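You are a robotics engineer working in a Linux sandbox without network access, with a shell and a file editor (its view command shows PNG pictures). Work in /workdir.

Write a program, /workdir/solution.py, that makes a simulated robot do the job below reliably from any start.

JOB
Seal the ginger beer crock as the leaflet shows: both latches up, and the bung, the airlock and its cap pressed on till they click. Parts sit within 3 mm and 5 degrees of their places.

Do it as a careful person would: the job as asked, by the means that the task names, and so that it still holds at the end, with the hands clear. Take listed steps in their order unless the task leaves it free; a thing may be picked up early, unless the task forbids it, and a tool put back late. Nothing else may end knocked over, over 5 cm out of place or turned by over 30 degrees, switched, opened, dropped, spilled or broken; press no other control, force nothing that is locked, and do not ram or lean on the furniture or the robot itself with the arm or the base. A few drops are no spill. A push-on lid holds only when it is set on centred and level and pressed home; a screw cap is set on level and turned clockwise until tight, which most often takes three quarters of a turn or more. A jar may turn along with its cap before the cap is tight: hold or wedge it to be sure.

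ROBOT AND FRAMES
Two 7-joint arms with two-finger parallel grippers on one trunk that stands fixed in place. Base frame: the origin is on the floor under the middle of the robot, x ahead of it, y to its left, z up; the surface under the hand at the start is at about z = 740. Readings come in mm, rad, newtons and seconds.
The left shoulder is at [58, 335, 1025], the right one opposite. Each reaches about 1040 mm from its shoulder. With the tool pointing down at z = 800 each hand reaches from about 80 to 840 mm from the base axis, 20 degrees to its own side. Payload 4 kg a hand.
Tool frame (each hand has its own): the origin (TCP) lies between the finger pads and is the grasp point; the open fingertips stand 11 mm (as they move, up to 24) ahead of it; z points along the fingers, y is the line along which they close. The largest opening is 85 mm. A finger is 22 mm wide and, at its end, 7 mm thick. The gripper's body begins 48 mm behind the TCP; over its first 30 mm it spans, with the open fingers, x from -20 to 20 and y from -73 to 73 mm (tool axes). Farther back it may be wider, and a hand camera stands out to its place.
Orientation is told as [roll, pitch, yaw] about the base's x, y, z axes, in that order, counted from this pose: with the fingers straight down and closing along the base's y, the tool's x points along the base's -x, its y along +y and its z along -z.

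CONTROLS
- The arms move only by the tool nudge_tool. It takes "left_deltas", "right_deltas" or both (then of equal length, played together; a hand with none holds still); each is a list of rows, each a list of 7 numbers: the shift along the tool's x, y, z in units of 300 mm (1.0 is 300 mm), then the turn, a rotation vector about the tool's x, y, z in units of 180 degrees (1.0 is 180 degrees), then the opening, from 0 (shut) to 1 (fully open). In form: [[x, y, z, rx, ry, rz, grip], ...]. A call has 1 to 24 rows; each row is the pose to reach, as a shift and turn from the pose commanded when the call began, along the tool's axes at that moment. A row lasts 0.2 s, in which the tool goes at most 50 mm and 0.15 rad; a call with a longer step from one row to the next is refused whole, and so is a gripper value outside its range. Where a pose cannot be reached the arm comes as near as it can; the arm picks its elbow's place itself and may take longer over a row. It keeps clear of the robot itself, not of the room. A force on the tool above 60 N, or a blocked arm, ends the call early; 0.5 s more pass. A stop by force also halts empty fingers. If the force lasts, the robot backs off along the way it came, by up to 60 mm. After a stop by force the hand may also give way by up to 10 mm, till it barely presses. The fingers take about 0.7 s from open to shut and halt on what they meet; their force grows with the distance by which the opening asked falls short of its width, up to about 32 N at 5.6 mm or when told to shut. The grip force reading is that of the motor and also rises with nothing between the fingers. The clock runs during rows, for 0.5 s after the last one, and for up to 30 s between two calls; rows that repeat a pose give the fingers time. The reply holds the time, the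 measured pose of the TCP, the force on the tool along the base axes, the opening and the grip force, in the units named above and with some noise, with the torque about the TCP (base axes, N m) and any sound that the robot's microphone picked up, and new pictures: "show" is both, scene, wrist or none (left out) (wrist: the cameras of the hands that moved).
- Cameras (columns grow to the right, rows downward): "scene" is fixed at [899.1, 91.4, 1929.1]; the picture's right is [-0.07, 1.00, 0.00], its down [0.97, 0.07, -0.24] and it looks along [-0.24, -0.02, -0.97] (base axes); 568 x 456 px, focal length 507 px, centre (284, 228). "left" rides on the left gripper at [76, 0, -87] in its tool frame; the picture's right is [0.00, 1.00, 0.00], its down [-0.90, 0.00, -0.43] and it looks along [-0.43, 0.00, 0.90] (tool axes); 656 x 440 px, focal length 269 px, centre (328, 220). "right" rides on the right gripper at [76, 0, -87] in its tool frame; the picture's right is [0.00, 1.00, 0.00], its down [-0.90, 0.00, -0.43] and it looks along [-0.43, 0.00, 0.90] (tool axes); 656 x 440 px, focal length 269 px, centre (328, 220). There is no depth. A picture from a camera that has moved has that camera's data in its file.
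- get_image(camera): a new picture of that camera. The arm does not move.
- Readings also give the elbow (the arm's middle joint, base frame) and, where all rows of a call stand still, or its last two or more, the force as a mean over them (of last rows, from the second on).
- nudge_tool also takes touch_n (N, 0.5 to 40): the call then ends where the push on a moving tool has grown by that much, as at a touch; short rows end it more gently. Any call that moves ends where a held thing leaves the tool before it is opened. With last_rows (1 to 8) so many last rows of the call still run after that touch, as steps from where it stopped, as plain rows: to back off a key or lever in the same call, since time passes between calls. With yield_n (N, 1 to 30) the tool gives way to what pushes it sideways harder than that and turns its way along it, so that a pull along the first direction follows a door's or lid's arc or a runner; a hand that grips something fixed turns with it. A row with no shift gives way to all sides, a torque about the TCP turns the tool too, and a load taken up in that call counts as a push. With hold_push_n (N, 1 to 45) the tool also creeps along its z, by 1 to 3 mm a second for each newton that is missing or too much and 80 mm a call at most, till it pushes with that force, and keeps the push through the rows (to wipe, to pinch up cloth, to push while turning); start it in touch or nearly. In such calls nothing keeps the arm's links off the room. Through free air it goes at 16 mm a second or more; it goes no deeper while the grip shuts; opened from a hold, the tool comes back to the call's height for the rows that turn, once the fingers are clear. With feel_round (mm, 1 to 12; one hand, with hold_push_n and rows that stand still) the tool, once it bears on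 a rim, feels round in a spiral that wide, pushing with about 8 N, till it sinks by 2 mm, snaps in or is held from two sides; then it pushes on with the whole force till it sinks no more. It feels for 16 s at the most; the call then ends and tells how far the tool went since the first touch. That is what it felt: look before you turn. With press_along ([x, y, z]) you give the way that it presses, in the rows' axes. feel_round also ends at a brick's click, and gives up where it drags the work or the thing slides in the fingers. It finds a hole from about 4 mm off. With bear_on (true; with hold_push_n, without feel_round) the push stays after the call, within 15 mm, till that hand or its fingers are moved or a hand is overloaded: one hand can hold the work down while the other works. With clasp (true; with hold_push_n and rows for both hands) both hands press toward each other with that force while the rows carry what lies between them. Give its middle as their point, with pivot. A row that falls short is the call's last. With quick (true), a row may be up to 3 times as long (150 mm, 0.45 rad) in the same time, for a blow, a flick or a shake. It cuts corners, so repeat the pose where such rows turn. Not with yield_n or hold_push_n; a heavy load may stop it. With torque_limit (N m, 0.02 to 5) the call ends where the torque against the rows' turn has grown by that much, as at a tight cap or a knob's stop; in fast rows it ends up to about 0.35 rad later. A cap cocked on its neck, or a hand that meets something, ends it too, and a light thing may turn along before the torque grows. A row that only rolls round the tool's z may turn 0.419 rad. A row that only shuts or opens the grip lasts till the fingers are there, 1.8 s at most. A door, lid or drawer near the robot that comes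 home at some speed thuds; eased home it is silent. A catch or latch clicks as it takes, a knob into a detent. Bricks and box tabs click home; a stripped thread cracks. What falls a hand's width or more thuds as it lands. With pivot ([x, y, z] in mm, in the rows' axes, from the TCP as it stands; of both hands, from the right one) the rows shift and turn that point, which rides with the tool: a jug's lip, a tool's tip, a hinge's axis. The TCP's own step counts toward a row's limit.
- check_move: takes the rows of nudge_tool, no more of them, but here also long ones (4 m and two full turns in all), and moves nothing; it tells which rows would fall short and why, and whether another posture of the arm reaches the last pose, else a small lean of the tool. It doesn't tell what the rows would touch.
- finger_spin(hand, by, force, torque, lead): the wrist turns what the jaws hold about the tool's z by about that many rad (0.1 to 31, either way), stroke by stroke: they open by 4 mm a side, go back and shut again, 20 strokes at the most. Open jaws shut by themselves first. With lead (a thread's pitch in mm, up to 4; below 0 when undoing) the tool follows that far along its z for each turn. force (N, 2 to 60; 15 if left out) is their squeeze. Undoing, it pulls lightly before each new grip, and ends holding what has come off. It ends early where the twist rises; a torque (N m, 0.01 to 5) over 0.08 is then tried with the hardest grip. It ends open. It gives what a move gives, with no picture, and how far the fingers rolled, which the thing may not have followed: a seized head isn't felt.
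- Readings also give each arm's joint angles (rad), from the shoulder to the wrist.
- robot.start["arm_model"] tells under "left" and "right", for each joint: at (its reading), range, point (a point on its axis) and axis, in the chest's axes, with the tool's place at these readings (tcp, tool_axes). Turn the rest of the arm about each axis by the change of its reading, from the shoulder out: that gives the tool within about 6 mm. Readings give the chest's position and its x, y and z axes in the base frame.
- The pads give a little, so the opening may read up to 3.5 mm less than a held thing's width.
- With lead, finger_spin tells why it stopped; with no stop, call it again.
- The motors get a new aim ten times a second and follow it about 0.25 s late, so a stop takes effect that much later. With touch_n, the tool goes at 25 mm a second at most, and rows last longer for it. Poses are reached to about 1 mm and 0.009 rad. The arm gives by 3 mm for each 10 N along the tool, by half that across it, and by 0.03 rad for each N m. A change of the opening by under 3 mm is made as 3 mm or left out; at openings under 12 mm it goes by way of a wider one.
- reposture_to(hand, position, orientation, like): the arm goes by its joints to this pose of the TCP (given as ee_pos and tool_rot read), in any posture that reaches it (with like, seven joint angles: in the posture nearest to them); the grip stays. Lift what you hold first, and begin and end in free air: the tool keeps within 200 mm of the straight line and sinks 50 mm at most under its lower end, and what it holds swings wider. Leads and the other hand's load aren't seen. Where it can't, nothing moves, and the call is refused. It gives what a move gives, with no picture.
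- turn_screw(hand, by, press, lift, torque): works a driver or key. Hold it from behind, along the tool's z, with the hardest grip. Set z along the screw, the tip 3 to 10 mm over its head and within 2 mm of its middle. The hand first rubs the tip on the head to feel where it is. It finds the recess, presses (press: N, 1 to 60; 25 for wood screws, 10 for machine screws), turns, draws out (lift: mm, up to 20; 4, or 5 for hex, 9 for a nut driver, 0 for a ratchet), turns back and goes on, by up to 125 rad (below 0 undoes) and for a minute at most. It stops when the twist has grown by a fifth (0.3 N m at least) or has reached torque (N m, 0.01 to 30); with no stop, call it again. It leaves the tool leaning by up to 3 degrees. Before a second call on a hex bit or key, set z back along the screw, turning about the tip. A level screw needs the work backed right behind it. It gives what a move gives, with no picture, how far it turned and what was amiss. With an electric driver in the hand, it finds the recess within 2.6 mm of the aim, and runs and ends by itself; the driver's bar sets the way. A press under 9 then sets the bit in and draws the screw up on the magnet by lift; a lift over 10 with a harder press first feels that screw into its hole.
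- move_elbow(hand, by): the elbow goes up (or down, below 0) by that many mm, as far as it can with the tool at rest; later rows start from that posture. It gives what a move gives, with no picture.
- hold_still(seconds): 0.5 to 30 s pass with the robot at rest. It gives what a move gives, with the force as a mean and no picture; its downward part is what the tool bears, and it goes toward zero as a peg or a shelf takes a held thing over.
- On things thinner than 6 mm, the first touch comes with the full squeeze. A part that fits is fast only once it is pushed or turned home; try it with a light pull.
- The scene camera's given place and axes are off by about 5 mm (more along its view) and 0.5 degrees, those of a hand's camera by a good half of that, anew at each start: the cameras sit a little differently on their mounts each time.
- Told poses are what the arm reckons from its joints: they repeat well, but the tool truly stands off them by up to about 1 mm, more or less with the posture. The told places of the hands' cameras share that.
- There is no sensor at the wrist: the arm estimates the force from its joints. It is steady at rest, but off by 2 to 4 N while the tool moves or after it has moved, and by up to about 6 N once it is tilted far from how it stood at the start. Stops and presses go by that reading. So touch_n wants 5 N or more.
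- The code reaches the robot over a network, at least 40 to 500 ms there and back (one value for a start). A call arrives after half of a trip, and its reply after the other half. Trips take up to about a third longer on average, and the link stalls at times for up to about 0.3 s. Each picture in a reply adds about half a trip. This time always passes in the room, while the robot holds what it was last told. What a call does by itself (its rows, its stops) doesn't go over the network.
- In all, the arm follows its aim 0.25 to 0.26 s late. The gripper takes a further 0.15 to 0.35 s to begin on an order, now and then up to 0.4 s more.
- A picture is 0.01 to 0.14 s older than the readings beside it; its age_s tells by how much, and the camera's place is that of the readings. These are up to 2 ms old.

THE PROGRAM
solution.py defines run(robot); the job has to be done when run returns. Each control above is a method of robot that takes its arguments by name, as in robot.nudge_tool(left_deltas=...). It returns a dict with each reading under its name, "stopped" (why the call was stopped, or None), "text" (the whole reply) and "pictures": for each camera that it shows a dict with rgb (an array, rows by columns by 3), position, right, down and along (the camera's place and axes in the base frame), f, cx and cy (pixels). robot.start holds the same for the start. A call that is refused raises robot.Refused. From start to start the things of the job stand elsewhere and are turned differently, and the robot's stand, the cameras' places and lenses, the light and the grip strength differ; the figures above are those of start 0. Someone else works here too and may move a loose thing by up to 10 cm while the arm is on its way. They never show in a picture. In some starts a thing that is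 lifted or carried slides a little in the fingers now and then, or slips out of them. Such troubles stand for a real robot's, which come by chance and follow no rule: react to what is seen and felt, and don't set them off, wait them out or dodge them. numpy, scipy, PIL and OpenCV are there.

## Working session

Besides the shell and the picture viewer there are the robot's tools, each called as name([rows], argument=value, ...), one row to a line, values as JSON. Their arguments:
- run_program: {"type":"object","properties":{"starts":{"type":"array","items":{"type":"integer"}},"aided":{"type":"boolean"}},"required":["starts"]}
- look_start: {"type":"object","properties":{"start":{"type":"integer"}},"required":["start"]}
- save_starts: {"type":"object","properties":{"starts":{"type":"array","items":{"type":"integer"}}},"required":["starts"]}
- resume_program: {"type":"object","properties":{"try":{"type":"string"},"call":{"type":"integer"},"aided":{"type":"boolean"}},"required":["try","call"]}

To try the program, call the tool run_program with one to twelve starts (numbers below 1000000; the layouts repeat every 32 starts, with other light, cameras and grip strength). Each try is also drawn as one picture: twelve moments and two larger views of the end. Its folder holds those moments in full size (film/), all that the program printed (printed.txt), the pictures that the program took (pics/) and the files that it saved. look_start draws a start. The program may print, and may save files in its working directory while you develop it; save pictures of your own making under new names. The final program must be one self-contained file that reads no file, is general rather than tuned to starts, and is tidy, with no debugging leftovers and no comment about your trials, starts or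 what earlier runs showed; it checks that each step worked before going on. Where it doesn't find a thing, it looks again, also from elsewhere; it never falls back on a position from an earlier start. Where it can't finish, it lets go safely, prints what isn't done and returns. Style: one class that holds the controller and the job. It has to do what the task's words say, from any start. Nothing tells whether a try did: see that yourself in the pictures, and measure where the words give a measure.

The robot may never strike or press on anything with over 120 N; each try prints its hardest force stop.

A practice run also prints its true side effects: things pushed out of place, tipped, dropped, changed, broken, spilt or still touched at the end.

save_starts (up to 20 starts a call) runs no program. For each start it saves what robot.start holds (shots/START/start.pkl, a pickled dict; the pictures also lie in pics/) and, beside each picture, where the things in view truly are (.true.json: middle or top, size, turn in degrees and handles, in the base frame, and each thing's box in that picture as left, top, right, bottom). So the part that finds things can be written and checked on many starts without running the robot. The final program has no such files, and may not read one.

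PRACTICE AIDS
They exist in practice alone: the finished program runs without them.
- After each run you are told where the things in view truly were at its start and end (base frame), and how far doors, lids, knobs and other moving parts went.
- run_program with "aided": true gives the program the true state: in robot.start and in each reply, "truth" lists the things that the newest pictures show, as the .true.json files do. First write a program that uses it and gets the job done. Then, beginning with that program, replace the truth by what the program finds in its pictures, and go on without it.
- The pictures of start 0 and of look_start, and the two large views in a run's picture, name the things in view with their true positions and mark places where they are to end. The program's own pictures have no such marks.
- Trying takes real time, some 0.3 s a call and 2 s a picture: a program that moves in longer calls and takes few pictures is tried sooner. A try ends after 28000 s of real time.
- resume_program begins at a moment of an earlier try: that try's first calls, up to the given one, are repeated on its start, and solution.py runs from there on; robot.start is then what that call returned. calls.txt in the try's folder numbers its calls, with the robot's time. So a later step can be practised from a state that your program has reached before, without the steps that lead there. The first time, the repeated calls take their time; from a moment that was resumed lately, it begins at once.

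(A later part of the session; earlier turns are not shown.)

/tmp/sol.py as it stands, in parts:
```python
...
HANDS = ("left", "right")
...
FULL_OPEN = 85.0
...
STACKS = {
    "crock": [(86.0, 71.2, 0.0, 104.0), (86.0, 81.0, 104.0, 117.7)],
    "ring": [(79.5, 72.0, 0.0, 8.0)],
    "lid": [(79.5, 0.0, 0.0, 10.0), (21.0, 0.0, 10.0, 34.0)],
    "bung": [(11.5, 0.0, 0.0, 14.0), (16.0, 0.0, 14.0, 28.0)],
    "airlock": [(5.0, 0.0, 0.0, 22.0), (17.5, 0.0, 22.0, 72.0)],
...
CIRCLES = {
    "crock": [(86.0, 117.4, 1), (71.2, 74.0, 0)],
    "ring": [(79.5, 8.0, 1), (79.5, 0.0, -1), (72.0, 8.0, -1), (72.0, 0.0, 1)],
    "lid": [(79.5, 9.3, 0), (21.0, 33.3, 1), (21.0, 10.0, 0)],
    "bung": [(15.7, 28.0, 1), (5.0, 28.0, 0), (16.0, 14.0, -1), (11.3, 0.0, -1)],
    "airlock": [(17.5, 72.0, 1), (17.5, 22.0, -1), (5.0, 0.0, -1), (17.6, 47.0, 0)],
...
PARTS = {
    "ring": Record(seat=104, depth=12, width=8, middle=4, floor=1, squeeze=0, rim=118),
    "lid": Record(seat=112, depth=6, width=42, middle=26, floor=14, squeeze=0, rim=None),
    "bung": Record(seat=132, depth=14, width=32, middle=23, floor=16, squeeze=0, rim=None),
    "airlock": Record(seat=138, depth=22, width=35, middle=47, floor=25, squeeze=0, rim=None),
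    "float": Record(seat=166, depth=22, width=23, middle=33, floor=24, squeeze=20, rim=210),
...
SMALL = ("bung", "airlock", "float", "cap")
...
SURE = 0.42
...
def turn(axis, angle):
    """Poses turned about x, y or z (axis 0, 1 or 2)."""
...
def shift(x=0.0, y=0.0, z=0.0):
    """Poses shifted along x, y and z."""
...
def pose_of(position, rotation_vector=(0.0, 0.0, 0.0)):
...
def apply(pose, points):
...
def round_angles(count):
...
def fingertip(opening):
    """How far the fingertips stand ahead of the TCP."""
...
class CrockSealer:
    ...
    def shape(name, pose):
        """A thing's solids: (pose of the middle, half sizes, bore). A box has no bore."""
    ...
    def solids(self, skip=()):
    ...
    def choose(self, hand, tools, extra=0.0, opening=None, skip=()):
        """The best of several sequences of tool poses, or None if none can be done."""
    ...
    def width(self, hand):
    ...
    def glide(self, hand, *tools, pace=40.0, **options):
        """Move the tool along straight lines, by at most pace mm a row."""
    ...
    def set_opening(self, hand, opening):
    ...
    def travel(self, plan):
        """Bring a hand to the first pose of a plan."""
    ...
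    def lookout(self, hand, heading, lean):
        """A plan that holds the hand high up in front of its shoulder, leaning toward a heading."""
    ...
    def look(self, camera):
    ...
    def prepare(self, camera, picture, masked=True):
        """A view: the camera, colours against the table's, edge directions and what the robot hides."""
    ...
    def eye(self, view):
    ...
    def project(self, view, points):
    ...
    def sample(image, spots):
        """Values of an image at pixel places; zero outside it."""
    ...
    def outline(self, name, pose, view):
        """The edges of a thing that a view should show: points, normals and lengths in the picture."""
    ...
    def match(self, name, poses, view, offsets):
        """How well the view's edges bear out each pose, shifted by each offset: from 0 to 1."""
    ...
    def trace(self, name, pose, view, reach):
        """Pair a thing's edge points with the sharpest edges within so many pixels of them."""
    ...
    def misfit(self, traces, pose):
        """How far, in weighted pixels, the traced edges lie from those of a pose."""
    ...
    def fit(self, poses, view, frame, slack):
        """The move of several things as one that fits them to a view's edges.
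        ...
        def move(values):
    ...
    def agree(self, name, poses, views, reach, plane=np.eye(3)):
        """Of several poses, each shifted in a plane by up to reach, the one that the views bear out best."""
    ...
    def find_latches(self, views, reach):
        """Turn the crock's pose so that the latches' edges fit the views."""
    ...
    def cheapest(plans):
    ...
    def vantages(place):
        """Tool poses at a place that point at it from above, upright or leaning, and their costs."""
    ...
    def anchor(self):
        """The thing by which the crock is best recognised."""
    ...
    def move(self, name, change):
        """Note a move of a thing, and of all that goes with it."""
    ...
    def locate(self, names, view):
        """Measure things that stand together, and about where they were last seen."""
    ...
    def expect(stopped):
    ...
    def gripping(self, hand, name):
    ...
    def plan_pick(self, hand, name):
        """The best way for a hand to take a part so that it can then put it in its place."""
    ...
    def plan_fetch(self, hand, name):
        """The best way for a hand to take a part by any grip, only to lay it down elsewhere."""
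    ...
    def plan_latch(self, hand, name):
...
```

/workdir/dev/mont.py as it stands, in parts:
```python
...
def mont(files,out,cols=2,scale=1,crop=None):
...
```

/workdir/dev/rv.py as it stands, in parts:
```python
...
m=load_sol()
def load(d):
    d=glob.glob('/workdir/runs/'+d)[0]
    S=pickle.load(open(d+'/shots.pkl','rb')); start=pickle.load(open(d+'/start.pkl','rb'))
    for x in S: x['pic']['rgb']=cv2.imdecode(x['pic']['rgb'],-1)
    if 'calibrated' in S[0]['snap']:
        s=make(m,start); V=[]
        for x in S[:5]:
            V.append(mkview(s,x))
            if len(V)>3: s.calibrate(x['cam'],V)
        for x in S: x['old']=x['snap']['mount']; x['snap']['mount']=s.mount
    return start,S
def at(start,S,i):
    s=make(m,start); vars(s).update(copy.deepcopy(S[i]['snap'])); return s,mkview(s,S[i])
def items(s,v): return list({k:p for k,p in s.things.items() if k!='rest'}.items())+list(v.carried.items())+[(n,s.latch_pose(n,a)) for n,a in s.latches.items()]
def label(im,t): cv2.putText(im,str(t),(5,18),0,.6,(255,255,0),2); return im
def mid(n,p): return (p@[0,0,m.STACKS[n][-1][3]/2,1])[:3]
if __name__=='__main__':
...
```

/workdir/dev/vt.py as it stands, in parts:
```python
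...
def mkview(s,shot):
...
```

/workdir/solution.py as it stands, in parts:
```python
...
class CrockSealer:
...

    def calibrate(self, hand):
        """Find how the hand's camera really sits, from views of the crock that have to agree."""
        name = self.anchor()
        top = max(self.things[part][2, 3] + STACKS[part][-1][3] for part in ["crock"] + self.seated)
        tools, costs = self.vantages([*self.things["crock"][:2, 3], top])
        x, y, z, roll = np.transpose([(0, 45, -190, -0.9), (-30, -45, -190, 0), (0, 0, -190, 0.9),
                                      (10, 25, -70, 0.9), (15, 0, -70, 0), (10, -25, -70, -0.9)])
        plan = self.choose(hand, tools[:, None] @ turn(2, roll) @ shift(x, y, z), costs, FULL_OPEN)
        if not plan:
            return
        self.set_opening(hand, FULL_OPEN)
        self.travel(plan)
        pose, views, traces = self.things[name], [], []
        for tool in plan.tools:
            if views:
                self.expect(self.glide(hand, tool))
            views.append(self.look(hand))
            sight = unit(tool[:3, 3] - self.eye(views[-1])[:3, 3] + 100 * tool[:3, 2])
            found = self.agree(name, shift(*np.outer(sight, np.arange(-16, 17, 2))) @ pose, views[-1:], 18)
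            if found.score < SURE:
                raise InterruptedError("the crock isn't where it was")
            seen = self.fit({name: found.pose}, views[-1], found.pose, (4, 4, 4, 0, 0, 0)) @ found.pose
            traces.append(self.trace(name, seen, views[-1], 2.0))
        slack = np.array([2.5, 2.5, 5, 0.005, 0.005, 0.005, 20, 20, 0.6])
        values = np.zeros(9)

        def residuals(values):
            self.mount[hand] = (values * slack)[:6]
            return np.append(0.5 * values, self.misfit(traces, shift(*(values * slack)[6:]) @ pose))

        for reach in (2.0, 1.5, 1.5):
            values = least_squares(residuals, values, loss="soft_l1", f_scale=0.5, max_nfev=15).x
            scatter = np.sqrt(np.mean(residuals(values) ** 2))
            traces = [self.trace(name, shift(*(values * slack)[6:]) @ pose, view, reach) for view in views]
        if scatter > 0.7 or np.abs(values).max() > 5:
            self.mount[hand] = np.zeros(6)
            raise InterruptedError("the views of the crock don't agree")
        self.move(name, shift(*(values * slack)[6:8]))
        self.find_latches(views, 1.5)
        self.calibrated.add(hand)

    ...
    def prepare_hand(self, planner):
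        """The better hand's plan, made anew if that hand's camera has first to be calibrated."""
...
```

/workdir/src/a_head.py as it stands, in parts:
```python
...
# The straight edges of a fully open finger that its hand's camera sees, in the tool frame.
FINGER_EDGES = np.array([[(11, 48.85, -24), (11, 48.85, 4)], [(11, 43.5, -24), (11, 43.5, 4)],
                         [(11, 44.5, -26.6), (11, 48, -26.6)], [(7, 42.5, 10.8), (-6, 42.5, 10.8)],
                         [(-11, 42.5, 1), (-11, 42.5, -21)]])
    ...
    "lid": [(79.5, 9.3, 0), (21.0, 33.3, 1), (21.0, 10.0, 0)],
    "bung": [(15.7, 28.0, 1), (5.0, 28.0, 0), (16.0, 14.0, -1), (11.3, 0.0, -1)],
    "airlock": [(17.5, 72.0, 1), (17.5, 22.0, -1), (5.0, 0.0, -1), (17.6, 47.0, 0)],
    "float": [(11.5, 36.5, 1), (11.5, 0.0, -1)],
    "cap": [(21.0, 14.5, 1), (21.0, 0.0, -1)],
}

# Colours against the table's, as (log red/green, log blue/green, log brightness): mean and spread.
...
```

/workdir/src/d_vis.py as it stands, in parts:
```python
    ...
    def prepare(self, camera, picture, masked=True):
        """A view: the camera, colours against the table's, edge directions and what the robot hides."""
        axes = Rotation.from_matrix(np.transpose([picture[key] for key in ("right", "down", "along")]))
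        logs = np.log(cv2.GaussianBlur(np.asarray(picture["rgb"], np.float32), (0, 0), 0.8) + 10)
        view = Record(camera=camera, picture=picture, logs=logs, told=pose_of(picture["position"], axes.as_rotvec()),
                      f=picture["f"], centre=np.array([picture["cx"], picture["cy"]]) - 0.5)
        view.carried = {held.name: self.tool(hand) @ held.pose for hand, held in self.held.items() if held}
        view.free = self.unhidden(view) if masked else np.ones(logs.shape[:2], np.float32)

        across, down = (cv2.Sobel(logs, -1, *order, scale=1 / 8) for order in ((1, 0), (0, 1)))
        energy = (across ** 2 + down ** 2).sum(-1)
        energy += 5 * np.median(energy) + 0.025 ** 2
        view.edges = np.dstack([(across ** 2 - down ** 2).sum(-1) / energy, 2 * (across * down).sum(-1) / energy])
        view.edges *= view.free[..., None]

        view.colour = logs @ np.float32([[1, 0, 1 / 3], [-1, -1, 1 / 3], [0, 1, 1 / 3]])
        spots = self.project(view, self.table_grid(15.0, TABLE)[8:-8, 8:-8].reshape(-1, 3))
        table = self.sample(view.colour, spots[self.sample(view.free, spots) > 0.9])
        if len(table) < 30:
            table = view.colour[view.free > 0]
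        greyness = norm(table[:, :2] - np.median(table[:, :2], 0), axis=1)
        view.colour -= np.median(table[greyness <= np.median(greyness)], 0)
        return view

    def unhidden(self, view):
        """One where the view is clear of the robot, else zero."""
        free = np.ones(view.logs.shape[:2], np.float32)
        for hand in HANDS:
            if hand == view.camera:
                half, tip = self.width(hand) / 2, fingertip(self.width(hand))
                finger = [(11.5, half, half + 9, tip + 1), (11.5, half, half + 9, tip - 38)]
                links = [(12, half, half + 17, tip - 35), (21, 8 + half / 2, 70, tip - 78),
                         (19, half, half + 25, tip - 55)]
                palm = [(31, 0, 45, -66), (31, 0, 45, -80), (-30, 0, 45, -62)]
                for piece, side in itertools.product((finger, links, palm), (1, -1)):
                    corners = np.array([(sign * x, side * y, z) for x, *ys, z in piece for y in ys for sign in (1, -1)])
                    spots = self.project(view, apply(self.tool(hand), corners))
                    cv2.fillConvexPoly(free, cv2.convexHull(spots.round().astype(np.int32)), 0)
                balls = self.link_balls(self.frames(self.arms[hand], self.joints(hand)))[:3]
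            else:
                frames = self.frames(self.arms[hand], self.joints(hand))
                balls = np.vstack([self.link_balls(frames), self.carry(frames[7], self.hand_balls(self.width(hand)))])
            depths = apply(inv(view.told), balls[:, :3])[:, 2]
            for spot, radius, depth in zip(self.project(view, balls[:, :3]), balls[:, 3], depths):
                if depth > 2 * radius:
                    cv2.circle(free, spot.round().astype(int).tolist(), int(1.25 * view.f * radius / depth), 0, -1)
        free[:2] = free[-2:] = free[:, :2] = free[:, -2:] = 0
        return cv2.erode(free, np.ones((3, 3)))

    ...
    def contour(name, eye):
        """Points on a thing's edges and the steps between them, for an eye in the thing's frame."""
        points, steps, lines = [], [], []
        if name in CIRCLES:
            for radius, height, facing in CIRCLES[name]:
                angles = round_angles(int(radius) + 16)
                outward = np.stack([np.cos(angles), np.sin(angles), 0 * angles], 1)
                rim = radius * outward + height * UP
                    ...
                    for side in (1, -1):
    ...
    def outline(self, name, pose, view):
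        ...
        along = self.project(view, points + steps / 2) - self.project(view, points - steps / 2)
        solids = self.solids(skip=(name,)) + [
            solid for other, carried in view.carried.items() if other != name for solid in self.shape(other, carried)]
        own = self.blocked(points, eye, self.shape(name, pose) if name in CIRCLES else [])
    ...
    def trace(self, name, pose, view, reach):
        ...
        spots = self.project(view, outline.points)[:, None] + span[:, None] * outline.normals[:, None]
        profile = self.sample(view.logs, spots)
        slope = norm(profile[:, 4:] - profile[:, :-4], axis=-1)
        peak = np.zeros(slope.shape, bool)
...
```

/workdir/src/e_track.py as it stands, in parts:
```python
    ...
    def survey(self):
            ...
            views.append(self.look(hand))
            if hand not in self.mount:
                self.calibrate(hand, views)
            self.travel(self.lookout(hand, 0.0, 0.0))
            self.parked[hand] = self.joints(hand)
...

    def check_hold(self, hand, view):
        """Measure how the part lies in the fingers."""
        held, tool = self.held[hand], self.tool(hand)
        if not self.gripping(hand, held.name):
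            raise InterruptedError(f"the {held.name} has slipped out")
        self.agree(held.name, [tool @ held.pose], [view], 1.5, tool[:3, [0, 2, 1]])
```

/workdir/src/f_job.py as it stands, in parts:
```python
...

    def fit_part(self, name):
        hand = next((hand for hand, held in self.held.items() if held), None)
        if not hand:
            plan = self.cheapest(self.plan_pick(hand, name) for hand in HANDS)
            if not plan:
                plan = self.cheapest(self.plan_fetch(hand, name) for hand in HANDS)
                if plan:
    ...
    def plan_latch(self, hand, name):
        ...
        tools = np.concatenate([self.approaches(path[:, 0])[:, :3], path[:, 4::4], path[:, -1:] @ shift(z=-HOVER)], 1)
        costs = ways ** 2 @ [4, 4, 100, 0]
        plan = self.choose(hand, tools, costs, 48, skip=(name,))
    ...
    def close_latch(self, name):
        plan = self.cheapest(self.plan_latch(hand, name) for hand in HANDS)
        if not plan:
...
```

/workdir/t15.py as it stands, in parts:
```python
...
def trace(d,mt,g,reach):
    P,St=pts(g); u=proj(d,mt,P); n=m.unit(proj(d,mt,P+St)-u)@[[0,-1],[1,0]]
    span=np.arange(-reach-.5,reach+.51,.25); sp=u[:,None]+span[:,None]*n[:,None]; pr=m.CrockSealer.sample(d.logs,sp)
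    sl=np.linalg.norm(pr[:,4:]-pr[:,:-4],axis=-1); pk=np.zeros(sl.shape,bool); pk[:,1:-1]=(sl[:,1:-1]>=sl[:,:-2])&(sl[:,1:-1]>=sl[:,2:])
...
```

View /workdir/m.png

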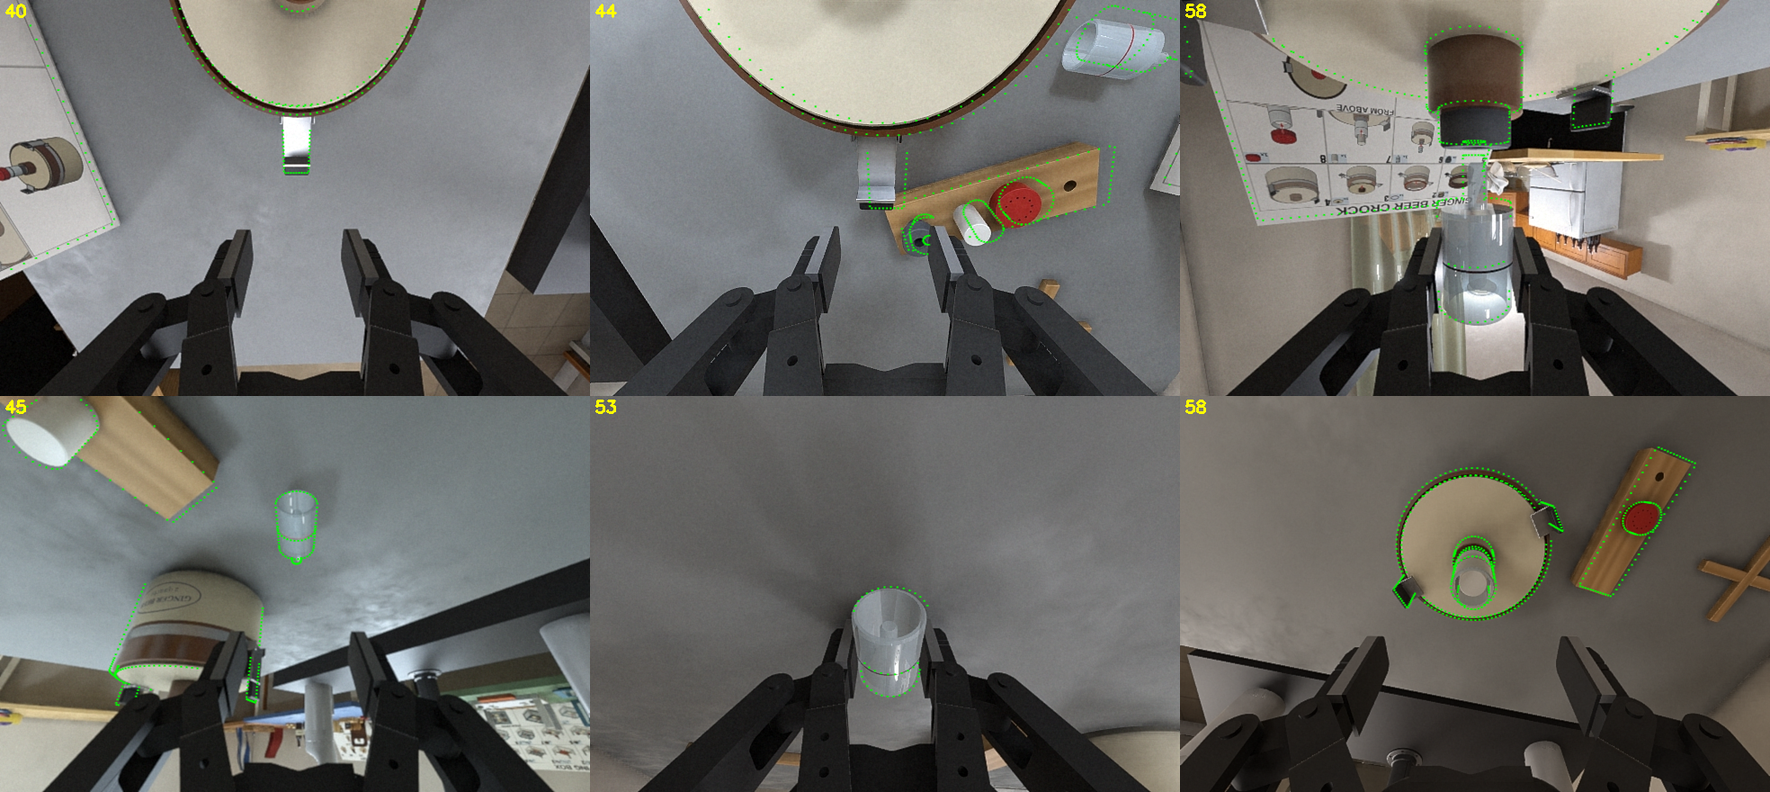

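```bash
cd /workdir && python3 - <<'E'
from dev.ed import *
rep('''            if hand not in self.mount:
                self.calibrate(hand, views)
''','')
fn('calibrate','''
    def calibrate(self, hand):
        """Take views of the crock from all round, to find how the hand's camera really sits."""
        top = max(self.things[part][2, 3] + STACKS[part][-1][3] for part in ["crock"] + self.seated)
        tools, costs = self.vantages([*self.things["crock"][:2, 3], top])
        x, y, z, roll = np.transpose([(0, 45, -190, -0.9), (-30, -45, -190, 0), (0, 0, -190, 0.9),
                                      (10, 25, -70, 0.9), (15, 0, -70, 0), (10, -25, -70, -0.9)])
        plan = (self.choose(hand, tools[:, None] @ turn(2, roll) @ shift(x, y, z), costs, FULL_OPEN)
                or self.lookout(hand, 0.0, 0.6))
        self.set_opening(hand, FULL_OPEN)
        self.travel(plan)
        views = [self.look(hand)]
        for tool in plan.tools[1:]:
            self.expect(self.glide(hand, tool))
            views.append(self.look(hand))
        try:
            self.fit_mount(hand, views)
        except InterruptedError:
            self.mount.pop(hand, None)
            raise
        self.find_latches(views, 1.5)

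    def fit_mount(self, hand, views):
        """Set the camera's mount so that the open fingers, and the crock in all views, show where they are."""
        blend = np.mean([view.picture["rgb"] for view in views], 0)
        own, tool = self.prepare(hand, dict(views[-1].picture, rgb=blend), masked=False), self.tool(hand)
        axes = own.told[:3, :3]
        found = self.agree("fingers", shift(*np.outer(axes[:, 2], np.arange(-16, 17, 1.5))) @ tool, [own], 9, axes)
        seen = self.fit({"fingers": found.pose}, own, tool, [5, 5, 5, 0.004, 0.004, 0.004]) @ found.pose
        fingers = [self.trace("fingers", seen, own, 1.5)] * 4
        rough = self.mount[hand] = inv(own.told) @ tool @ inv(seen) @ own.told

        name, traces = self.anchor(), []
        for view in views:
            self.locate([name], view)
            traces.append(self.trace(name, self.things[name], view, 2.0))
        slack = np.array([2, 2, 2, 0.006, 0.006, 0.006, 20, 20, 0.6])

        def residuals(values):
            offset, rotation, moved = (values * slack).reshape(3, 3)
            self.mount[hand] = rough @ pose_of(offset, rotation)
            return np.concatenate([0.5 * values, self.misfit(fingers, tool),
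                                   self.misfit(traces, shift(*moved) @ self.things[name])])

        values = least_squares(residuals, np.zeros(9), loss="soft_l1", f_scale=0.5, max_nfev=25).x
        if found.score < SURE or np.sqrt(np.mean(residuals(values) ** 2)) > 1.2:
            raise InterruptedError("the views of the crock don't agree")
        self.move(name, shift(*(values * slack)[6:8]))
''')
rep('''    def fit_part(self, name):''','''    def prepare_hand(self, planner, name):
        """The better hand's plan, made anew if that hand's camera has first to be calibrated."""
        plan = self.cheapest(planner(hand, name) for hand in HANDS)
        if plan and plan.hand not in self.mount:
            self.calibrate(plan.hand)
            return planner(plan.hand, name)
        return plan

    def fit_part(self, name):''')
rep('''self.cheapest(self.plan_pick(hand, name) for hand in HANDS)''','''self.prepare_hand(self.plan_pick, name)''',0)
rep('''self.cheapest(self.plan_fetch(hand, name) for hand in HANDS)''','''self.prepare_hand(self.plan_fetch, name)''')
rep('''self.cheapest(self.plan_latch(hand, name) for hand in HANDS)''','''self.prepare_hand(self.plan_latch, name)''')
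rep('''costs = ways ** 2 @ [4, 4, 100, 0]''','''costs = ways ** 2 @ [4, 4, 100, 0] + 2 * (hand not in self.mount)''')
rep('''solids = self.solids(skip=(name,)) + [
            solid for other, carried in view.carried.items() if other != name for solid in self.shape(other, carried)]''','''solids = self.solids(skip=(name, "airlock") if name == "float" else (name,)) + [
            solid for other, carried in view.carried.items() if other != name for solid in self.shape(other, carried)]''')
s=open('dev/rv.py').read()
a=s.index("    if 'calibrated' in"); b=s.index("    return start,S")
s=s[:a]+'''    if 'calibrated' in S[0]['snap']:
        import re,os
        f='/tmp/mt_'+os.path.basename(d)
        if not os.path.exists(f):
            MT={}
            for k in re.finditer(r'\\[(\\d+) t\\d+\\] calibrate (\\w+)',open(d+'/log.txt').read()):
                I=[i for i,x in enumerate(S) if x['n']<=int(k[1])][-6:]
                s,_=at(start,S,I[0]); s.mount={}; s.fit_mount(k[2],[mkview(s,S[i]) for i in I]); MT.update(s.mount)
            pickle.dump(MT,open(f,'wb'))
        MT=pickle.load(open(f,'rb'))
        for x in S: x['snap']['mount']=MT
'''+s[b:]
s=s.replace("vars(s).update(copy.deepcopy(S[i]['snap']));","vars(s).update(copy.deepcopy(S[i]['snap'])); s.mount={k:v for k,v in s.mount.items() if v.ndim==2};")
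open('dev/rv.py','w').write(s)
E
cat > t19.py <<'E'
# model residuals of held parts at their true poses, per contour piece
from dev.rv import *
import re
from scipy.optimize import least_squares
H=[]
for st in (19,6,10,2,7,9,13,14):
    start,S=load(f'018_start{st}')
    for i,x in enumerate(S):
        if x['tag']=='hold':
            H.append((st,start,S,i))
import types
def truepose(s,S,i,h):
    hd=s.held[h]; p=s.tool(h)@hd.pose; return m.shift(*(S[i]['T'][hd.name]['centre']-mid(hd.name,p)))@p
if __name__=='__main__':
    I=[]
    for st,start,S,i in H:
        if (st,i) not in ((19,41),(19,43),(19,55),(7,43),(7,49),(9,48),(2,53),(14,43)): continue
        s,v=at(start,S,i); h=v.camera; n=s.held[h].name; p=truepose(s,S,i,h); T=s.tool(h)
        if n=='bung': p=T@np.diag([1,s.width(h)/32,1,1])@np.linalg.inv(T)@p
        x0,y0,x1,y1=258,190,398,370; k=430/(x1-x0)
        im=cv2.resize(np.asarray(v.rgb)[y0:y1,x0:x1],None,fx=k,fy=k,interpolation=cv2.INTER_CUBIC); im=(255*(im/255.)**.7).astype(np.uint8).copy()
        for q in s.project(v,s.outline(n,p,v).points): cv2.circle(im,(int((q[0]-x0+.5)*k),int((q[1]-y0+.5)*k)),1,(0,255,0),-1)
        I.append(label(im,f'{st} {i}'))
    mont(I,'m.png',4,1)
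E
OMP_NUM_THREADS=1 python3 t19.py
```

```text
(no output)
```

View /workdir/m.png

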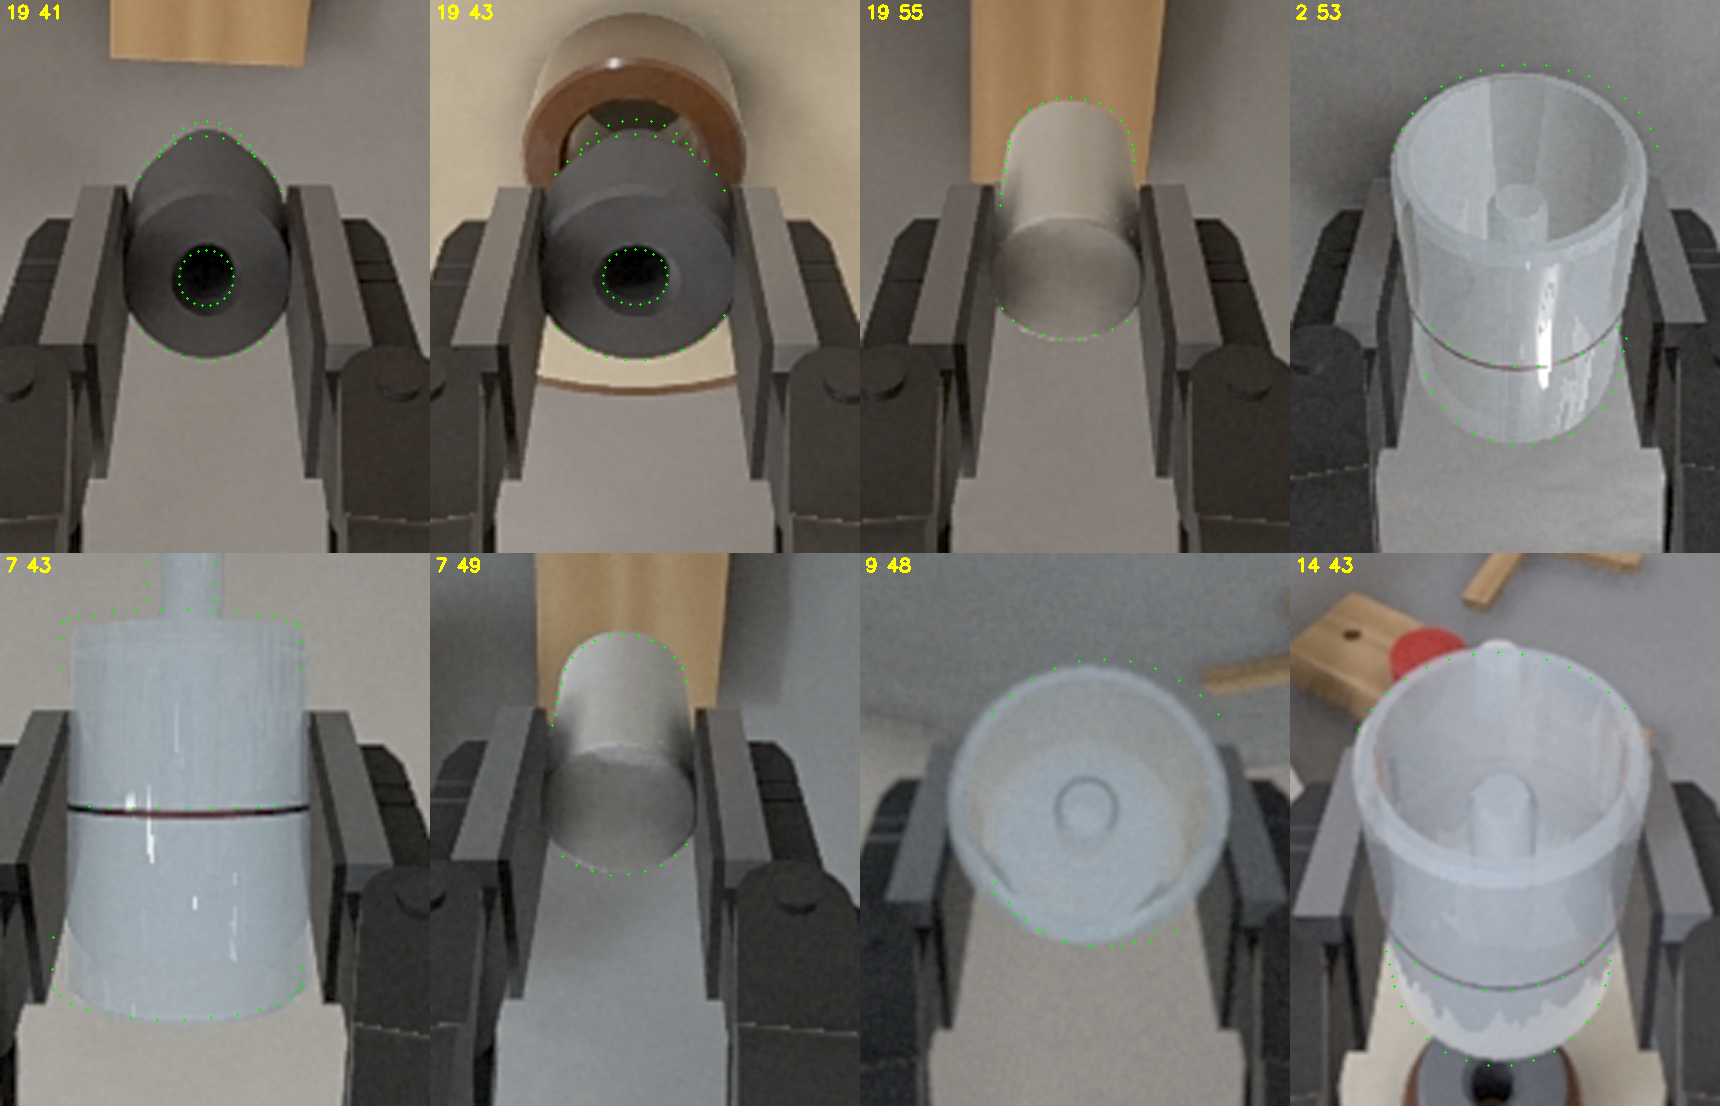

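```bash
cd /workdir && cat > t20.py <<'E'
from t19 import *
CAND={'bung':[(15.7,28,1),(15.7,28,-1),(5.8,28,0),(16,14,-1),(10.8,0,-1)],
 'airlock':[(17.5,72,1),(17.5,72,-1),(15.2,72,0),(17.5,22,-1),(17.6,47,0),(4.5,0,-1)],
 'float':[(11.5,36.5,1),(11.5,36.5,-1),(11.5,0,-1)]}
for n,C in CAND.items():
    D=[]
    for st,start,S,i in H:
        h=S[i]['cam']; hd=S[i]['snap']['held'][h]
        if not hd or hd.name!=n: continue
        s,_=at(start,S,i); v=s.prepare(h,S[i]['pic'],masked=False); p=truepose(s,S,i,h); T=s.tool(h)
        p=np.linalg.inv(T)@p; p[1,3]=0
        if n=='bung': p=np.diag([1,s.width(h)/32,1,1])@p
        D.append(m.Record(s=s,v=v,T=T,p=p,st=st))
    G=np.array(C,float); X=np.zeros((len(D),4))
    def pose(d,x): return d.T@m.shift(*x[:3])@m.turn(1,x[3])@d.p
    for reach in (4,2.5,2):
        TR=[]
        for d,x in zip(D,X):
            row=[]
            for g in G:
                m.CIRCLES[n]=[tuple(g)]; t=d.s.trace(n,pose(d,x),d.v,reach); k=(np.abs(t.points[:,2]-g[1])<.01)
                row.append(m.Record(u=t.points[k,:2]/g[0],spots=t.spots[k],n=t.normals[k]))
            TR.append(row)
        def parts(v):
            g=v[:2*len(G)].reshape(-1,2); X=v[2*len(G):].reshape(-1,4)
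            return [[((d.s.project(d.v,m.apply(pose(d,x),np.c_[t.u*r,np.full(len(t.u),z)]))-t.spots)*t.n).sum(1) for t,(r,z) in zip(row,g)] for d,x,row in zip(D,X,TR)],g,X
        def res(v):
            R,g,X=parts(v); return np.concatenate([np.concatenate(r) for r in R]+[(X/[.7,.4,.7,.015]).ravel(),(g-np.array(C)[:,:2]).ravel()*1])
        r=least_squares(res,np.append(G[:,:2],X),loss='soft_l1',f_scale=.5,max_nfev=6,x_scale='jac'); R,g,X=parts(r.x); G[:,:2]=g
    print(n,len(D),'nuis mean',X.mean(0),'std',X.std(0))
    for j in range(len(G)): a=np.concatenate([x[j] for x in R]); w=np.concatenate([np.linalg.norm(x[j].n,axis=1) for x in TR]); print('  ',C[j],G[j,:2],len(a),f'rms {np.sqrt((a**2).mean()):.2f} w {w.mean():.2f}')
E
OMP_NUM_THREADS=1 timeout 550 python3 t20.py
```

```text
bung 32 nuis mean [-0.05  0.11 -0.07  0.01] std [0.44 0.55 0.76 0.03]
   (15.7, 28, 1) [15.61 27.09] 572 rms 0.47 w 0.91
   (15.7, 28, -1) [15.7  28.37] 420 rms 0.70 w 0.83
   (5.8, 28, 0) [ 6.04 28.5 ] 672 rms 0.56 w 0.74
   (16, 14, -1) [15.36 11.95] 420 rms 0.67 w 0.88
   (10.8, 0, -1) [12.31  4.75] 280 rms 0.52 w 0.89
airlock 31 nuis mean [ 0.01  0.07 -0.07  0.  ] std [0.99 0.49 0.84 0.01]
   (17.5, 72, 1) [17.31 71.25] 599 rms 0.54 w 0.67
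   (17.5, 72, -1) [17.53 72.55] 273 rms 0.63 w 0.64
   (15.2, 72, 0) [15.07 71.99] 706 rms 0.60 w 0.67
   (17.5, 22, -1) [17.46 22.27] 391 rms 0.44 w 0.74
   (17.6, 47, 0) [17.62 46.92] 516 rms 0.52 w 0.85
   (4.5, 0, -1) [3.   0.22] 85 rms 0.31 w 0.51
float 24 nuis mean [-0.06  0.04 -0.01  0.  ] std [0.25 0.29 0.61 0.01]
   (11.5, 36.5, 1) [10.91 37.  ] 352 rms 0.49 w 0.82
   (11.5, 36.5, -1) [11.03 36.92] 293 rms 0.59 w 0.87
   (11.5, 0, -1) [11.49  0.29] 292 rms 0.33 w 0.87
```

```bash
cd /workdir && python3 - <<'E'
from dev.ed import *
rep('''    "bung": [(15.7, 28.0, 1), (5.0, 28.0, 0), (16.0, 14.0, -1), (11.3, 0.0, -1)],
    "airlock": [(17.5, 72.0, 1), (17.5, 22.0, -1), (5.0, 0.0, -1), (17.6, 47.0, 0)],
    "float": [(11.5, 36.5, 1), (11.5, 0.0, -1)],
    "cap": [(21.0, 14.5, 1), (21.0, 0.0, -1)],
}
''','''    "bung": [(15.8, 27.6, 1), (5.8, 28.0, 0), (16.0, 13.0, -1), (9.6, 0.0, -1)],
    "airlock": [(17.5, 71.7, 1), (17.5, 22.2, -1), (4.0, 0.0, -1), (17.6, 47.0, 0)],
    "float": [(11.1, 36.9, 1), (11.4, 0.0, -1)],
    "cap": [(21.0, 14.5, 1), (21.0, 0.0, -1)],
}
# Fainter ones, which show from close by.
FINE_CIRCLES = {
    "bung": [(15.6, 28.2, -1)],
    "airlock": [(17.4, 72.2, -1), (15.05, 72.0, 0)],
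    "float": [(11.0, 36.9, -1)],
    "cap": [(21.0, 14.5, -1)],
}
''')
rep('''            for radius, height, facing in CIRCLES[name]:
                angles = round_angles(int(radius) + 16)''','''            close = norm(eye) < 200
            for radius, height, facing in CIRCLES[name] + FINE_CIRCLES.get(name, []) * int(close):
                angles = round_angles(int(radius) + 16)''')
fn('check_hold','''
    def check_hold(self, hand, view):
        """Measure how the part lies in the fingers, where it may have slid along the pads or swung between them."""
        held, tool = self.held[hand], self.tool(hand)
        name = held.name
        if not self.gripping(hand, name):
            raise InterruptedError(f"the {name} has slipped out")
        if name in SMALL:
            view = self.prepare(hand, view.picture, masked=False)
        squashed = min(self.width(hand) / PARTS[name].width, 1) if name == "bung" else 1
        pose = tool @ np.diag([1, squashed, 1, 1]) @ held.pose
        pads, plane = tool @ shift(z=fingertip(self.width(hand)) - 8), tool[:3, [0, 2, 1]]
        swings = pads @ turn(1, np.radians(np.arange(-24, 25, 3))) @ inv(pads)
        slack = np.array([1.0, 0.3, 1.0, 0.03 if name == "ring" else 0, 0.012, 0])
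        guesses = [(np.eye(4), 1)] + [
            (self.agree(name, turns @ pose, [view], 12, plane).pose @ inv(pose), 3) for turns in (swings[8:9], swings)]
        moves = [self.fit({name: guess @ pose}, view, pads, slack * wide) @ guess for guess, wide in guesses]
        scores = self.match(name, moves @ pose, view, np.zeros((1, 3)))[0][:, 0]
        held.pose = inv(tool) @ moves[np.argmax(scores - [0, 0.04, 0.07])] @ tool @ held.pose
        self.dbg = scores
''')
E
cat > t21.py <<'E'
from t19 import *
rng=np.random.default_rng(0); A={}
import time; t0=time.time()
for st,start,S,i in H:
    s,v=at(start,S,i); h=v.camera; hd=s.held[h]; n=hd.name; t=S[i]['T'][n]; p0=hd.pose.copy()
    if st==13 and n=='ring' and i>20: continue
    row=[]
    for k in range(2):
        hd.pose=p0
        if k:
            pads=m.shift(z=14); a=rng.uniform(0,6.3); hd.pose=m.shift(6*np.cos(a),0,6*np.sin(a))@pads@m.turn(1,rng.normal(0,.08))@np.linalg.inv(pads)@p0
        s.check_hold(h,v); P=s.tool(h)@hd.pose; e=s.tool(h)[:3,:3].T@(mid(n,P)-t['centre']); ti=np.degrees(np.arccos(P[2,2].clip(-1,1)))-t['tilt']
        row+=[e[0],e[2],ti]
        if max(abs(e[0]),abs(e[2]))>2.5 or abs(ti)>3.5: print(st,i,n,k,e,f'{ti:.1f}',s.dbg)
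    A.setdefault(n,[]).append(row)
for n,a in A.items(): a=np.array(a); print(n,'mean',a.mean(0),'std',a.std(0))
print((time.time()-t0)/len(H)/2)
E
OMP_NUM_THREADS=1 timeout 570 python3 t21.py
```

```text
19 42 bung 0 [-2.46  0.12  2.77] -0.4 [0.66 0.68 0.68]
19 42 bung 1 [-2.4   0.13  2.91] 0.6 [0.11 0.68 0.67]
6 14 ring 0 [-1.76 -0.11  2.71] 0.3 [0.57 0.91 0.91]
6 14 ring 1 [-1.75 -0.14  2.66] 0.3 [0.15 0.62 0.91]
6 15 ring 0 [-1.12  0.52  2.7 ] 0.4 [0.67 0.93 0.93]
6 15 ring 1 [-1.15  0.49  2.73] 0.4 [0.09 0.63 0.93]
6 16 ring 0 [-0.99  0.44  3.07] 0.3 [0.3  0.91 0.91]
6 16 ring 1 [-0.84  0.39  3.34] 0.1 [0.26 0.9  0.9 ]
6 17 ring 0 [-0.45 -0.21  3.92] -0.5 [0.39 0.86 0.86]
6 17 ring 1 [-0.31 -0.14  4.09] -0.6 [0.43 0.67 0.84]
6 43 bung 0 [-1.22  0.19  2.55] 1.6 [0.58 0.64 0.59]
10 17 ring 1 [-1.05  1.81  3.41] -0.6 [0.07 0.72 0.83]
10 41 bung 0 [-1.31 -0.63  2.75] 1.1 [0.55 0.62 0.53]
10 41 bung 1 [-4.16 -0.21  5.9 ] 1.9 [0.06 0.47 0.47]
10 42 bung 1 [-2.03 -0.3   2.98] 0.3 [0.56 0.62 0.61]
10 49 airlock 1 [-0.83 -0.18  3.73] -0.4 [0.27 0.42 0.55]
2 14 ring 0 [-2.57  1.36  2.72] 0.5 [0.26 0.92 0.92]
2 14 ring 1 [-2.57  1.39  2.8 ] 0.5 [0.27 0.65 0.92]
2 15 ring 0 [-2.    1.61  3.22] 0.4 [0.22 0.94 0.94]
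2 15 ring 1 [-1.97  1.61  3.25] 0.5 [0.51 0.65 0.93]
2 16 ring 0 [-2.64  0.22  3.68] -0.3 [0.28 0.92 0.92]
2 16 ring 1 [-2.11  0.19  2.99] 0.2 [0.27 0.88 0.91]
2 17 ring 0 [-2.41  0.63  3.04] 0.4 [0.36 0.89 0.89]
2 17 ring 1 [-2.75  0.23  3.99] 0.4 [0.32 0.86 0.89]
2 40 bung 0 [-1.13 -0.03  3.35] 2.0 [0.63 0.7  0.7 ]
2 40 bung 1 [-1.04 -0.01  3.53] 3.1 [0.69 0.7  0.7 ]
2 41 bung 1 [-1.6  -0.41  3.35] 2.0 [0.26 0.72 0.72]
2 42 bung 0 [-0.82 -0.45  3.6 ] 1.8 [0.45 0.61 0.52]
2 42 bung 1 [-1.07 -0.54  3.35] 3.1 [0.54 0.51 0.51]
2 43 bung 1 [-0.08 -0.67  3.05] 2.9 [0.43 0.59 0.69]
2 49 airlock 1 [-0.68 -0.64  1.65] -3.9 [0.27 0.48 0.52]
2 56 airlock 1 [-2.74  0.36  1.28] -0.2 [0.29 0.38 0.52]
7 34 bung 0 [-2.58  0.96  3.47] 4.0 [0.55 0.59 0.63]
7 34 bung 1 [-2.72  0.93  3.78] 3.8 [0.49 0.6  0.63]
7 35 bung 0 [-2.15  0.67  2.87] 0.8 [0.53 0.64 0.61]
7 35 bung 1 [-2.34  0.59  2.86] 2.7 [0.57 0.63 0.65]
7 36 bung 0 [-4.53  0.25  5.23] 5.3 [0.48 0.5  0.56]
7 36 bung 1 [-5.48 -0.05  6.6 ] 5.6 [0.06 0.47 0.53]
7 37 bung 0 [-1.23  0.65  3.04] 1.0 [0.47 0.59 0.6 ]
7 37 bung 1 [-1.71  0.61  3.63] 2.7 [0.31 0.63 0.63]
7 41 airlock 1 [0.63 0.9  1.37] 4.3 [0.42 0.58 0.57]
7 42 airlock 1 [-0.69  0.98  3.17] -0.2 [0.39 0.63 0.54]
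7 44 airlock 1 [-1.95  1.65  3.11] 4.4 [0.4  0.38 0.46]
7 49 float 0 [4.98 0.49 6.93] 24.1 [0.41 0.46 0.55]
9 15 ring 0 [-1.01  0.81  2.96] 1.6 [0.59 0.91 0.91]
9 15 ring 1 [-1.04  0.85  3.21] 1.6 [0.6  0.68 0.91]
9 17 ring 0 [-2.17  0.48  4.18] 2.7 [0.56 0.7  0.72]
9 27 lid 0 [-1.4   0.6   2.94] 0.3 [0.67 0.92 0.92]
9 27 lid 1 [-1.44  0.62  2.94] 0.3 [0.34 0.92 0.92]
9 28 lid 0 [-1.25  1.78  2.77] 0.1 [0.84 0.84 0.84]
9 28 lid 1 [-1.04  1.68  3.33] 0.2 [0.06 0.85 0.85]
9 29 lid 1 [-1.43  0.74  2.58] 0.2 [0.1  0.88 0.88]
9 30 lid 0 [-1.5   1.15  3.58] 0.2 [0.46 0.87 0.87]
9 30 lid 1 [-1.51  1.15  3.57] 0.1 [0.28 0.87 0.87]
9 40 bung 1 [ 1.81  0.24 -0.92] 5.0 [0.11 0.34 0.27]
9 41 bung 0 [-9.06 -0.49  2.53] 2.5 [0.19 0.23 0.23]
9 41 bung 1 [ 2.34  0.6  -3.52] 1.8 [0.14 0.31 0.21]
9 42 bung 0 [-6.56  1.1  10.21] 0.3 [0.33 0.43 0.44]
9 42 bung 1 [-1.46  0.98  4.26] 0.4 [0.21 0.39 0.33]
9 43 bung 0 [ 3.26  1.08 -1.25] 7.3 [0.41 0.48 0.51]
9 43 bung 1 [ 3.33  1.06 -0.8 ] 8.0 [0.12 0.38 0.5 ]
9 47 airlock 0 [ 3.5  -0.59 15.07] -19.7 [0.44 0.51 0.56]
9 47 airlock 1 [-4.24 -0.56 10.19] -3.8 [0.39 0.52 0.52]
9 48 airlock 1 [ 4.98 -1.16 11.75] -19.2 [0.18 0.44 0.52]
9 55 float 1 [4.17 0.85 6.57] 24.8 [0.36 0.41 0.45]
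9 56 float 0 [-1.77  0.48  3.52] 0.8 [0.26 0.52 0.52]
9 56 float 1 [-1.61  0.49  3.2 ] 0.7 [0.41 0.52 0.52]
9 57 float 0 [-1.57  1.03  3.96] 0.8 [0.31 0.49 0.49]
9 57 float 1 [-1.75  1.    4.23] 1.0 [0.23 0.49 0.49]
13 48 bung 1 [-2.68  0.98  2.6 ] 3.5 [0.25 0.54 0.54]
13 49 bung 0 [-0.87  1.19 -2.58] 25.8 [0.52 0.52 0.6 ]
13 49 bung 1 [-2.53  1.28  1.99] 2.6 [0.09 0.48 0.53]
13 50 bung 0 [-2.82  0.19  2.19] 0.7 [0.57 0.55 0.57]
13 50 bung 1 [-3.22  0.17  2.62] 3.4 [0.17 0.57 0.57]
13 51 bung 1 [-0.16  0.13 -3.33] 26.4 [0.37 0.53 0.59]
13 57 airlock 0 [-2.21 -0.28  3.  ] 0.2 [0.26 0.33 0.29]
13 57 airlock 1 [-2.28 -0.27  3.01] 0.3 [0.16 0.33 0.33]
13 58 airlock 0 [ 8.07  0.05 -7.3 ] 3.5 [0.27 0.33 0.37]
13 58 airlock 1 [ 7.97  0.2  -6.61] 7.2 [0.11 0.39 0.38]
14 36 bung 1 [-2.94  0.11  1.82] 2.9 [0.21 0.57 0.57]
14 48 float 1 [-10.88   0.44   2.88] 20.3 [0.34 0.46 0.53]
14 49 float 1 [ 2.43 -0.1  -4.85] 2.1 [0.11 0.41 0.39]
14 51 float 0 [12.5   0.43  6.05] 8.4 [0.46 0.46 0.57]
14 51 float 1 [14.32  0.34  7.33] 14.3 [0.19 0.54 0.61]
ring mean [-1.37  1.63  0.51 -1.29  1.66  0.47] std [0.68 1.32 0.57 0.7  1.32 0.47]
lid mean [-0.72  1.14  0.19 -0.71  1.14  0.28] std [0.7  1.02 0.16 0.8  1.11 0.49]
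bung mean [-1.38  1.81  2.31 -1.1   1.76  3.22] std [2.18 2.17 4.5  1.86 2.23 4.46]
airlock mean [ 0.07  0.71 -0.89 -0.12  1.3  -0.52] std [1.96 3.15 3.58 2.24 3.14 4.06]
float mean [0.32 1.18 1.67 0.04 1.31 3.14] std [2.82 1.88 4.96 3.87 2.36 6.51]
0.16469193206113927
```

```bash
cd /workdir && python3 - <<'E'
from dev.ed import *
rep('''        logs = np.log(cv2.GaussianBlur(np.asarray(picture["rgb"], np.float32), (0, 0), 0.8) + 10)
        view = Record(camera=camera, picture=picture, logs=logs, told''','''        smooth = cv2.GaussianBlur(np.asarray(picture["rgb"], np.float32), (0, 0), 0.8) + 10
        logs = np.log(smooth)
        view = Record(camera=camera, picture=picture, smooth=smooth, told''')
rep('np.ones(view.logs.shape[:2], np.float32)','np.ones(view.smooth.shape[:2], np.float32)')
rep('''        profile = self.sample(view.logs, spots)
        slope = norm(profile[:, 4:] - profile[:, :-4], axis=-1)''','''        profile = self.sample(view.smooth, spots)
        profile /= profile.mean(1, keepdims=True) + 1
        slope = norm(profile[:, 4:] - profile[:, :-4], axis=-1)''')
E
sed -i 's/logs=np.mean(\[np.log(cv2.GaussianBlur(np.asarray(x\[.pic.\]\[.rgb.\],np.float32),(0,0),.8)+10) for x in sh\],0)/logs=np.log(np.mean([cv2.GaussianBlur(np.asarray(x["pic"]["rgb"],np.float32),(0,0),.8)+10 for x in sh],0))/' t14.py; sed -i 's/pr=m.CrockSealer.sample(d.logs,sp)/pr=m.CrockSealer.sample(np.exp(d.logs),sp); pr\/=pr.mean(1,keepdims=True)/' t15.py; python3 t14.py >/dev/null; OMP_NUM_THREADS=1 python3 t15.py | tail -5
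```

```text
[ 10.98  43.8   48.95   7.3  -26.61   9.    10.83 -11.  ] 0.22836641787474887
[ 0.34  0.45 -0.08  0.    0.   -0.  ] [1.54 2.14 3.78] [0.18 0.18 0.19]
rms [0.22, 0.2, 0.3, 0.15, 0.25, 0.22, 0.19, 0.2, 0.26, 0.12, 0.25, 0.23]
sharp [0.57, 0.54, 0.08, 0.37, 0.5, 0.55, 0.54, 0.54, 0.08, 0.55, 0.53, 0.59]
[0.25 0.25 0.27 0.27 0.28]
```

```bash
cd /workdir && python3 - <<'E'
from dev.ed import *
rep('[(11, 48.85, -24), (11, 48.85, 4)], [(11, 43.5, -24), (11, 43.5, 4)]','[(11, 48.95, -24), (11, 48.95, 4)], [(11, 43.8, -24), (11, 43.8, 4)]')
rep('(11, 44.5, -26.6)','(11, 45, -26.6)')
E
rm /tmp/mt_*; sed -i "s/        if max(abs(e\[0\]),abs(e\[2\]))>2.5.*/        if k==0: B.setdefault((st,h[0],n),[]).append(e[2])/; s/A={}/A={}; B={}/; s/for k in range(2)/for k in range(1)/" t21.py; echo "print({k:round(float(np.median(v)),1) for k,v in B.items()})" >> t21.py; OMP_NUM_THREADS=1 timeout 570 python3 t21.py | tr -d "'" | sed 's/, \([rl]\), / \1 /g'
```

```text
ring mean [-1.11  1.15  0.46] std [0.67 1.06 0.51]
lid mean [-0.68  0.87  0.18] std [0.73 0.99 0.15]
bung mean [-0.9   0.84  1.97] std [1.74 2.91 4.59]
airlock mean [-0.15  0.8  -0.92] std [1.25 2.71 3.48]
float mean [0.35 1.43 2.31] std [2.64 2.86 5.94]
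0.10081874623018153
{(19 r ring): 0.5, (19 l lid): 0.5, (19 r bung): 1.0, (19 r airlock): -0.3, (19 r float): 0.2, (6 r ring): 2.0, (6 l lid): 0.8, (6 r bung): 0.6, (10 r ring): 1.0, (10 l lid): 1.4, (10 r bung): 1.5, (10 r airlock): 0.2, (10 r float): 0.2, (2 r ring): 2.4, (2 l lid): 1.7, (2 l bung): 2.6, (2 r airlock): 0.9, (7 r ring): 0.3, (7 r lid): 0.2, (7 r bung): 2.1, (7 r airlock): 0.5, (7 r float): 0.2, (9 r ring): 1.7, (9 l lid): 2.4, (9 l bung): -1.8, (9 r airlock): 0.7, (9 l float): 1.7, (13 r ring): 1.4, (13 l lid): 0.8, (13 r bung): 1.0, (13 l airlock): 1.6, (13 r float): 0.6, (14 r ring): -0.2, (14 r lid): -0.9, (14 r bung): -0.2, (14 r airlock): -0.4, (14 r float): 3.7}
```

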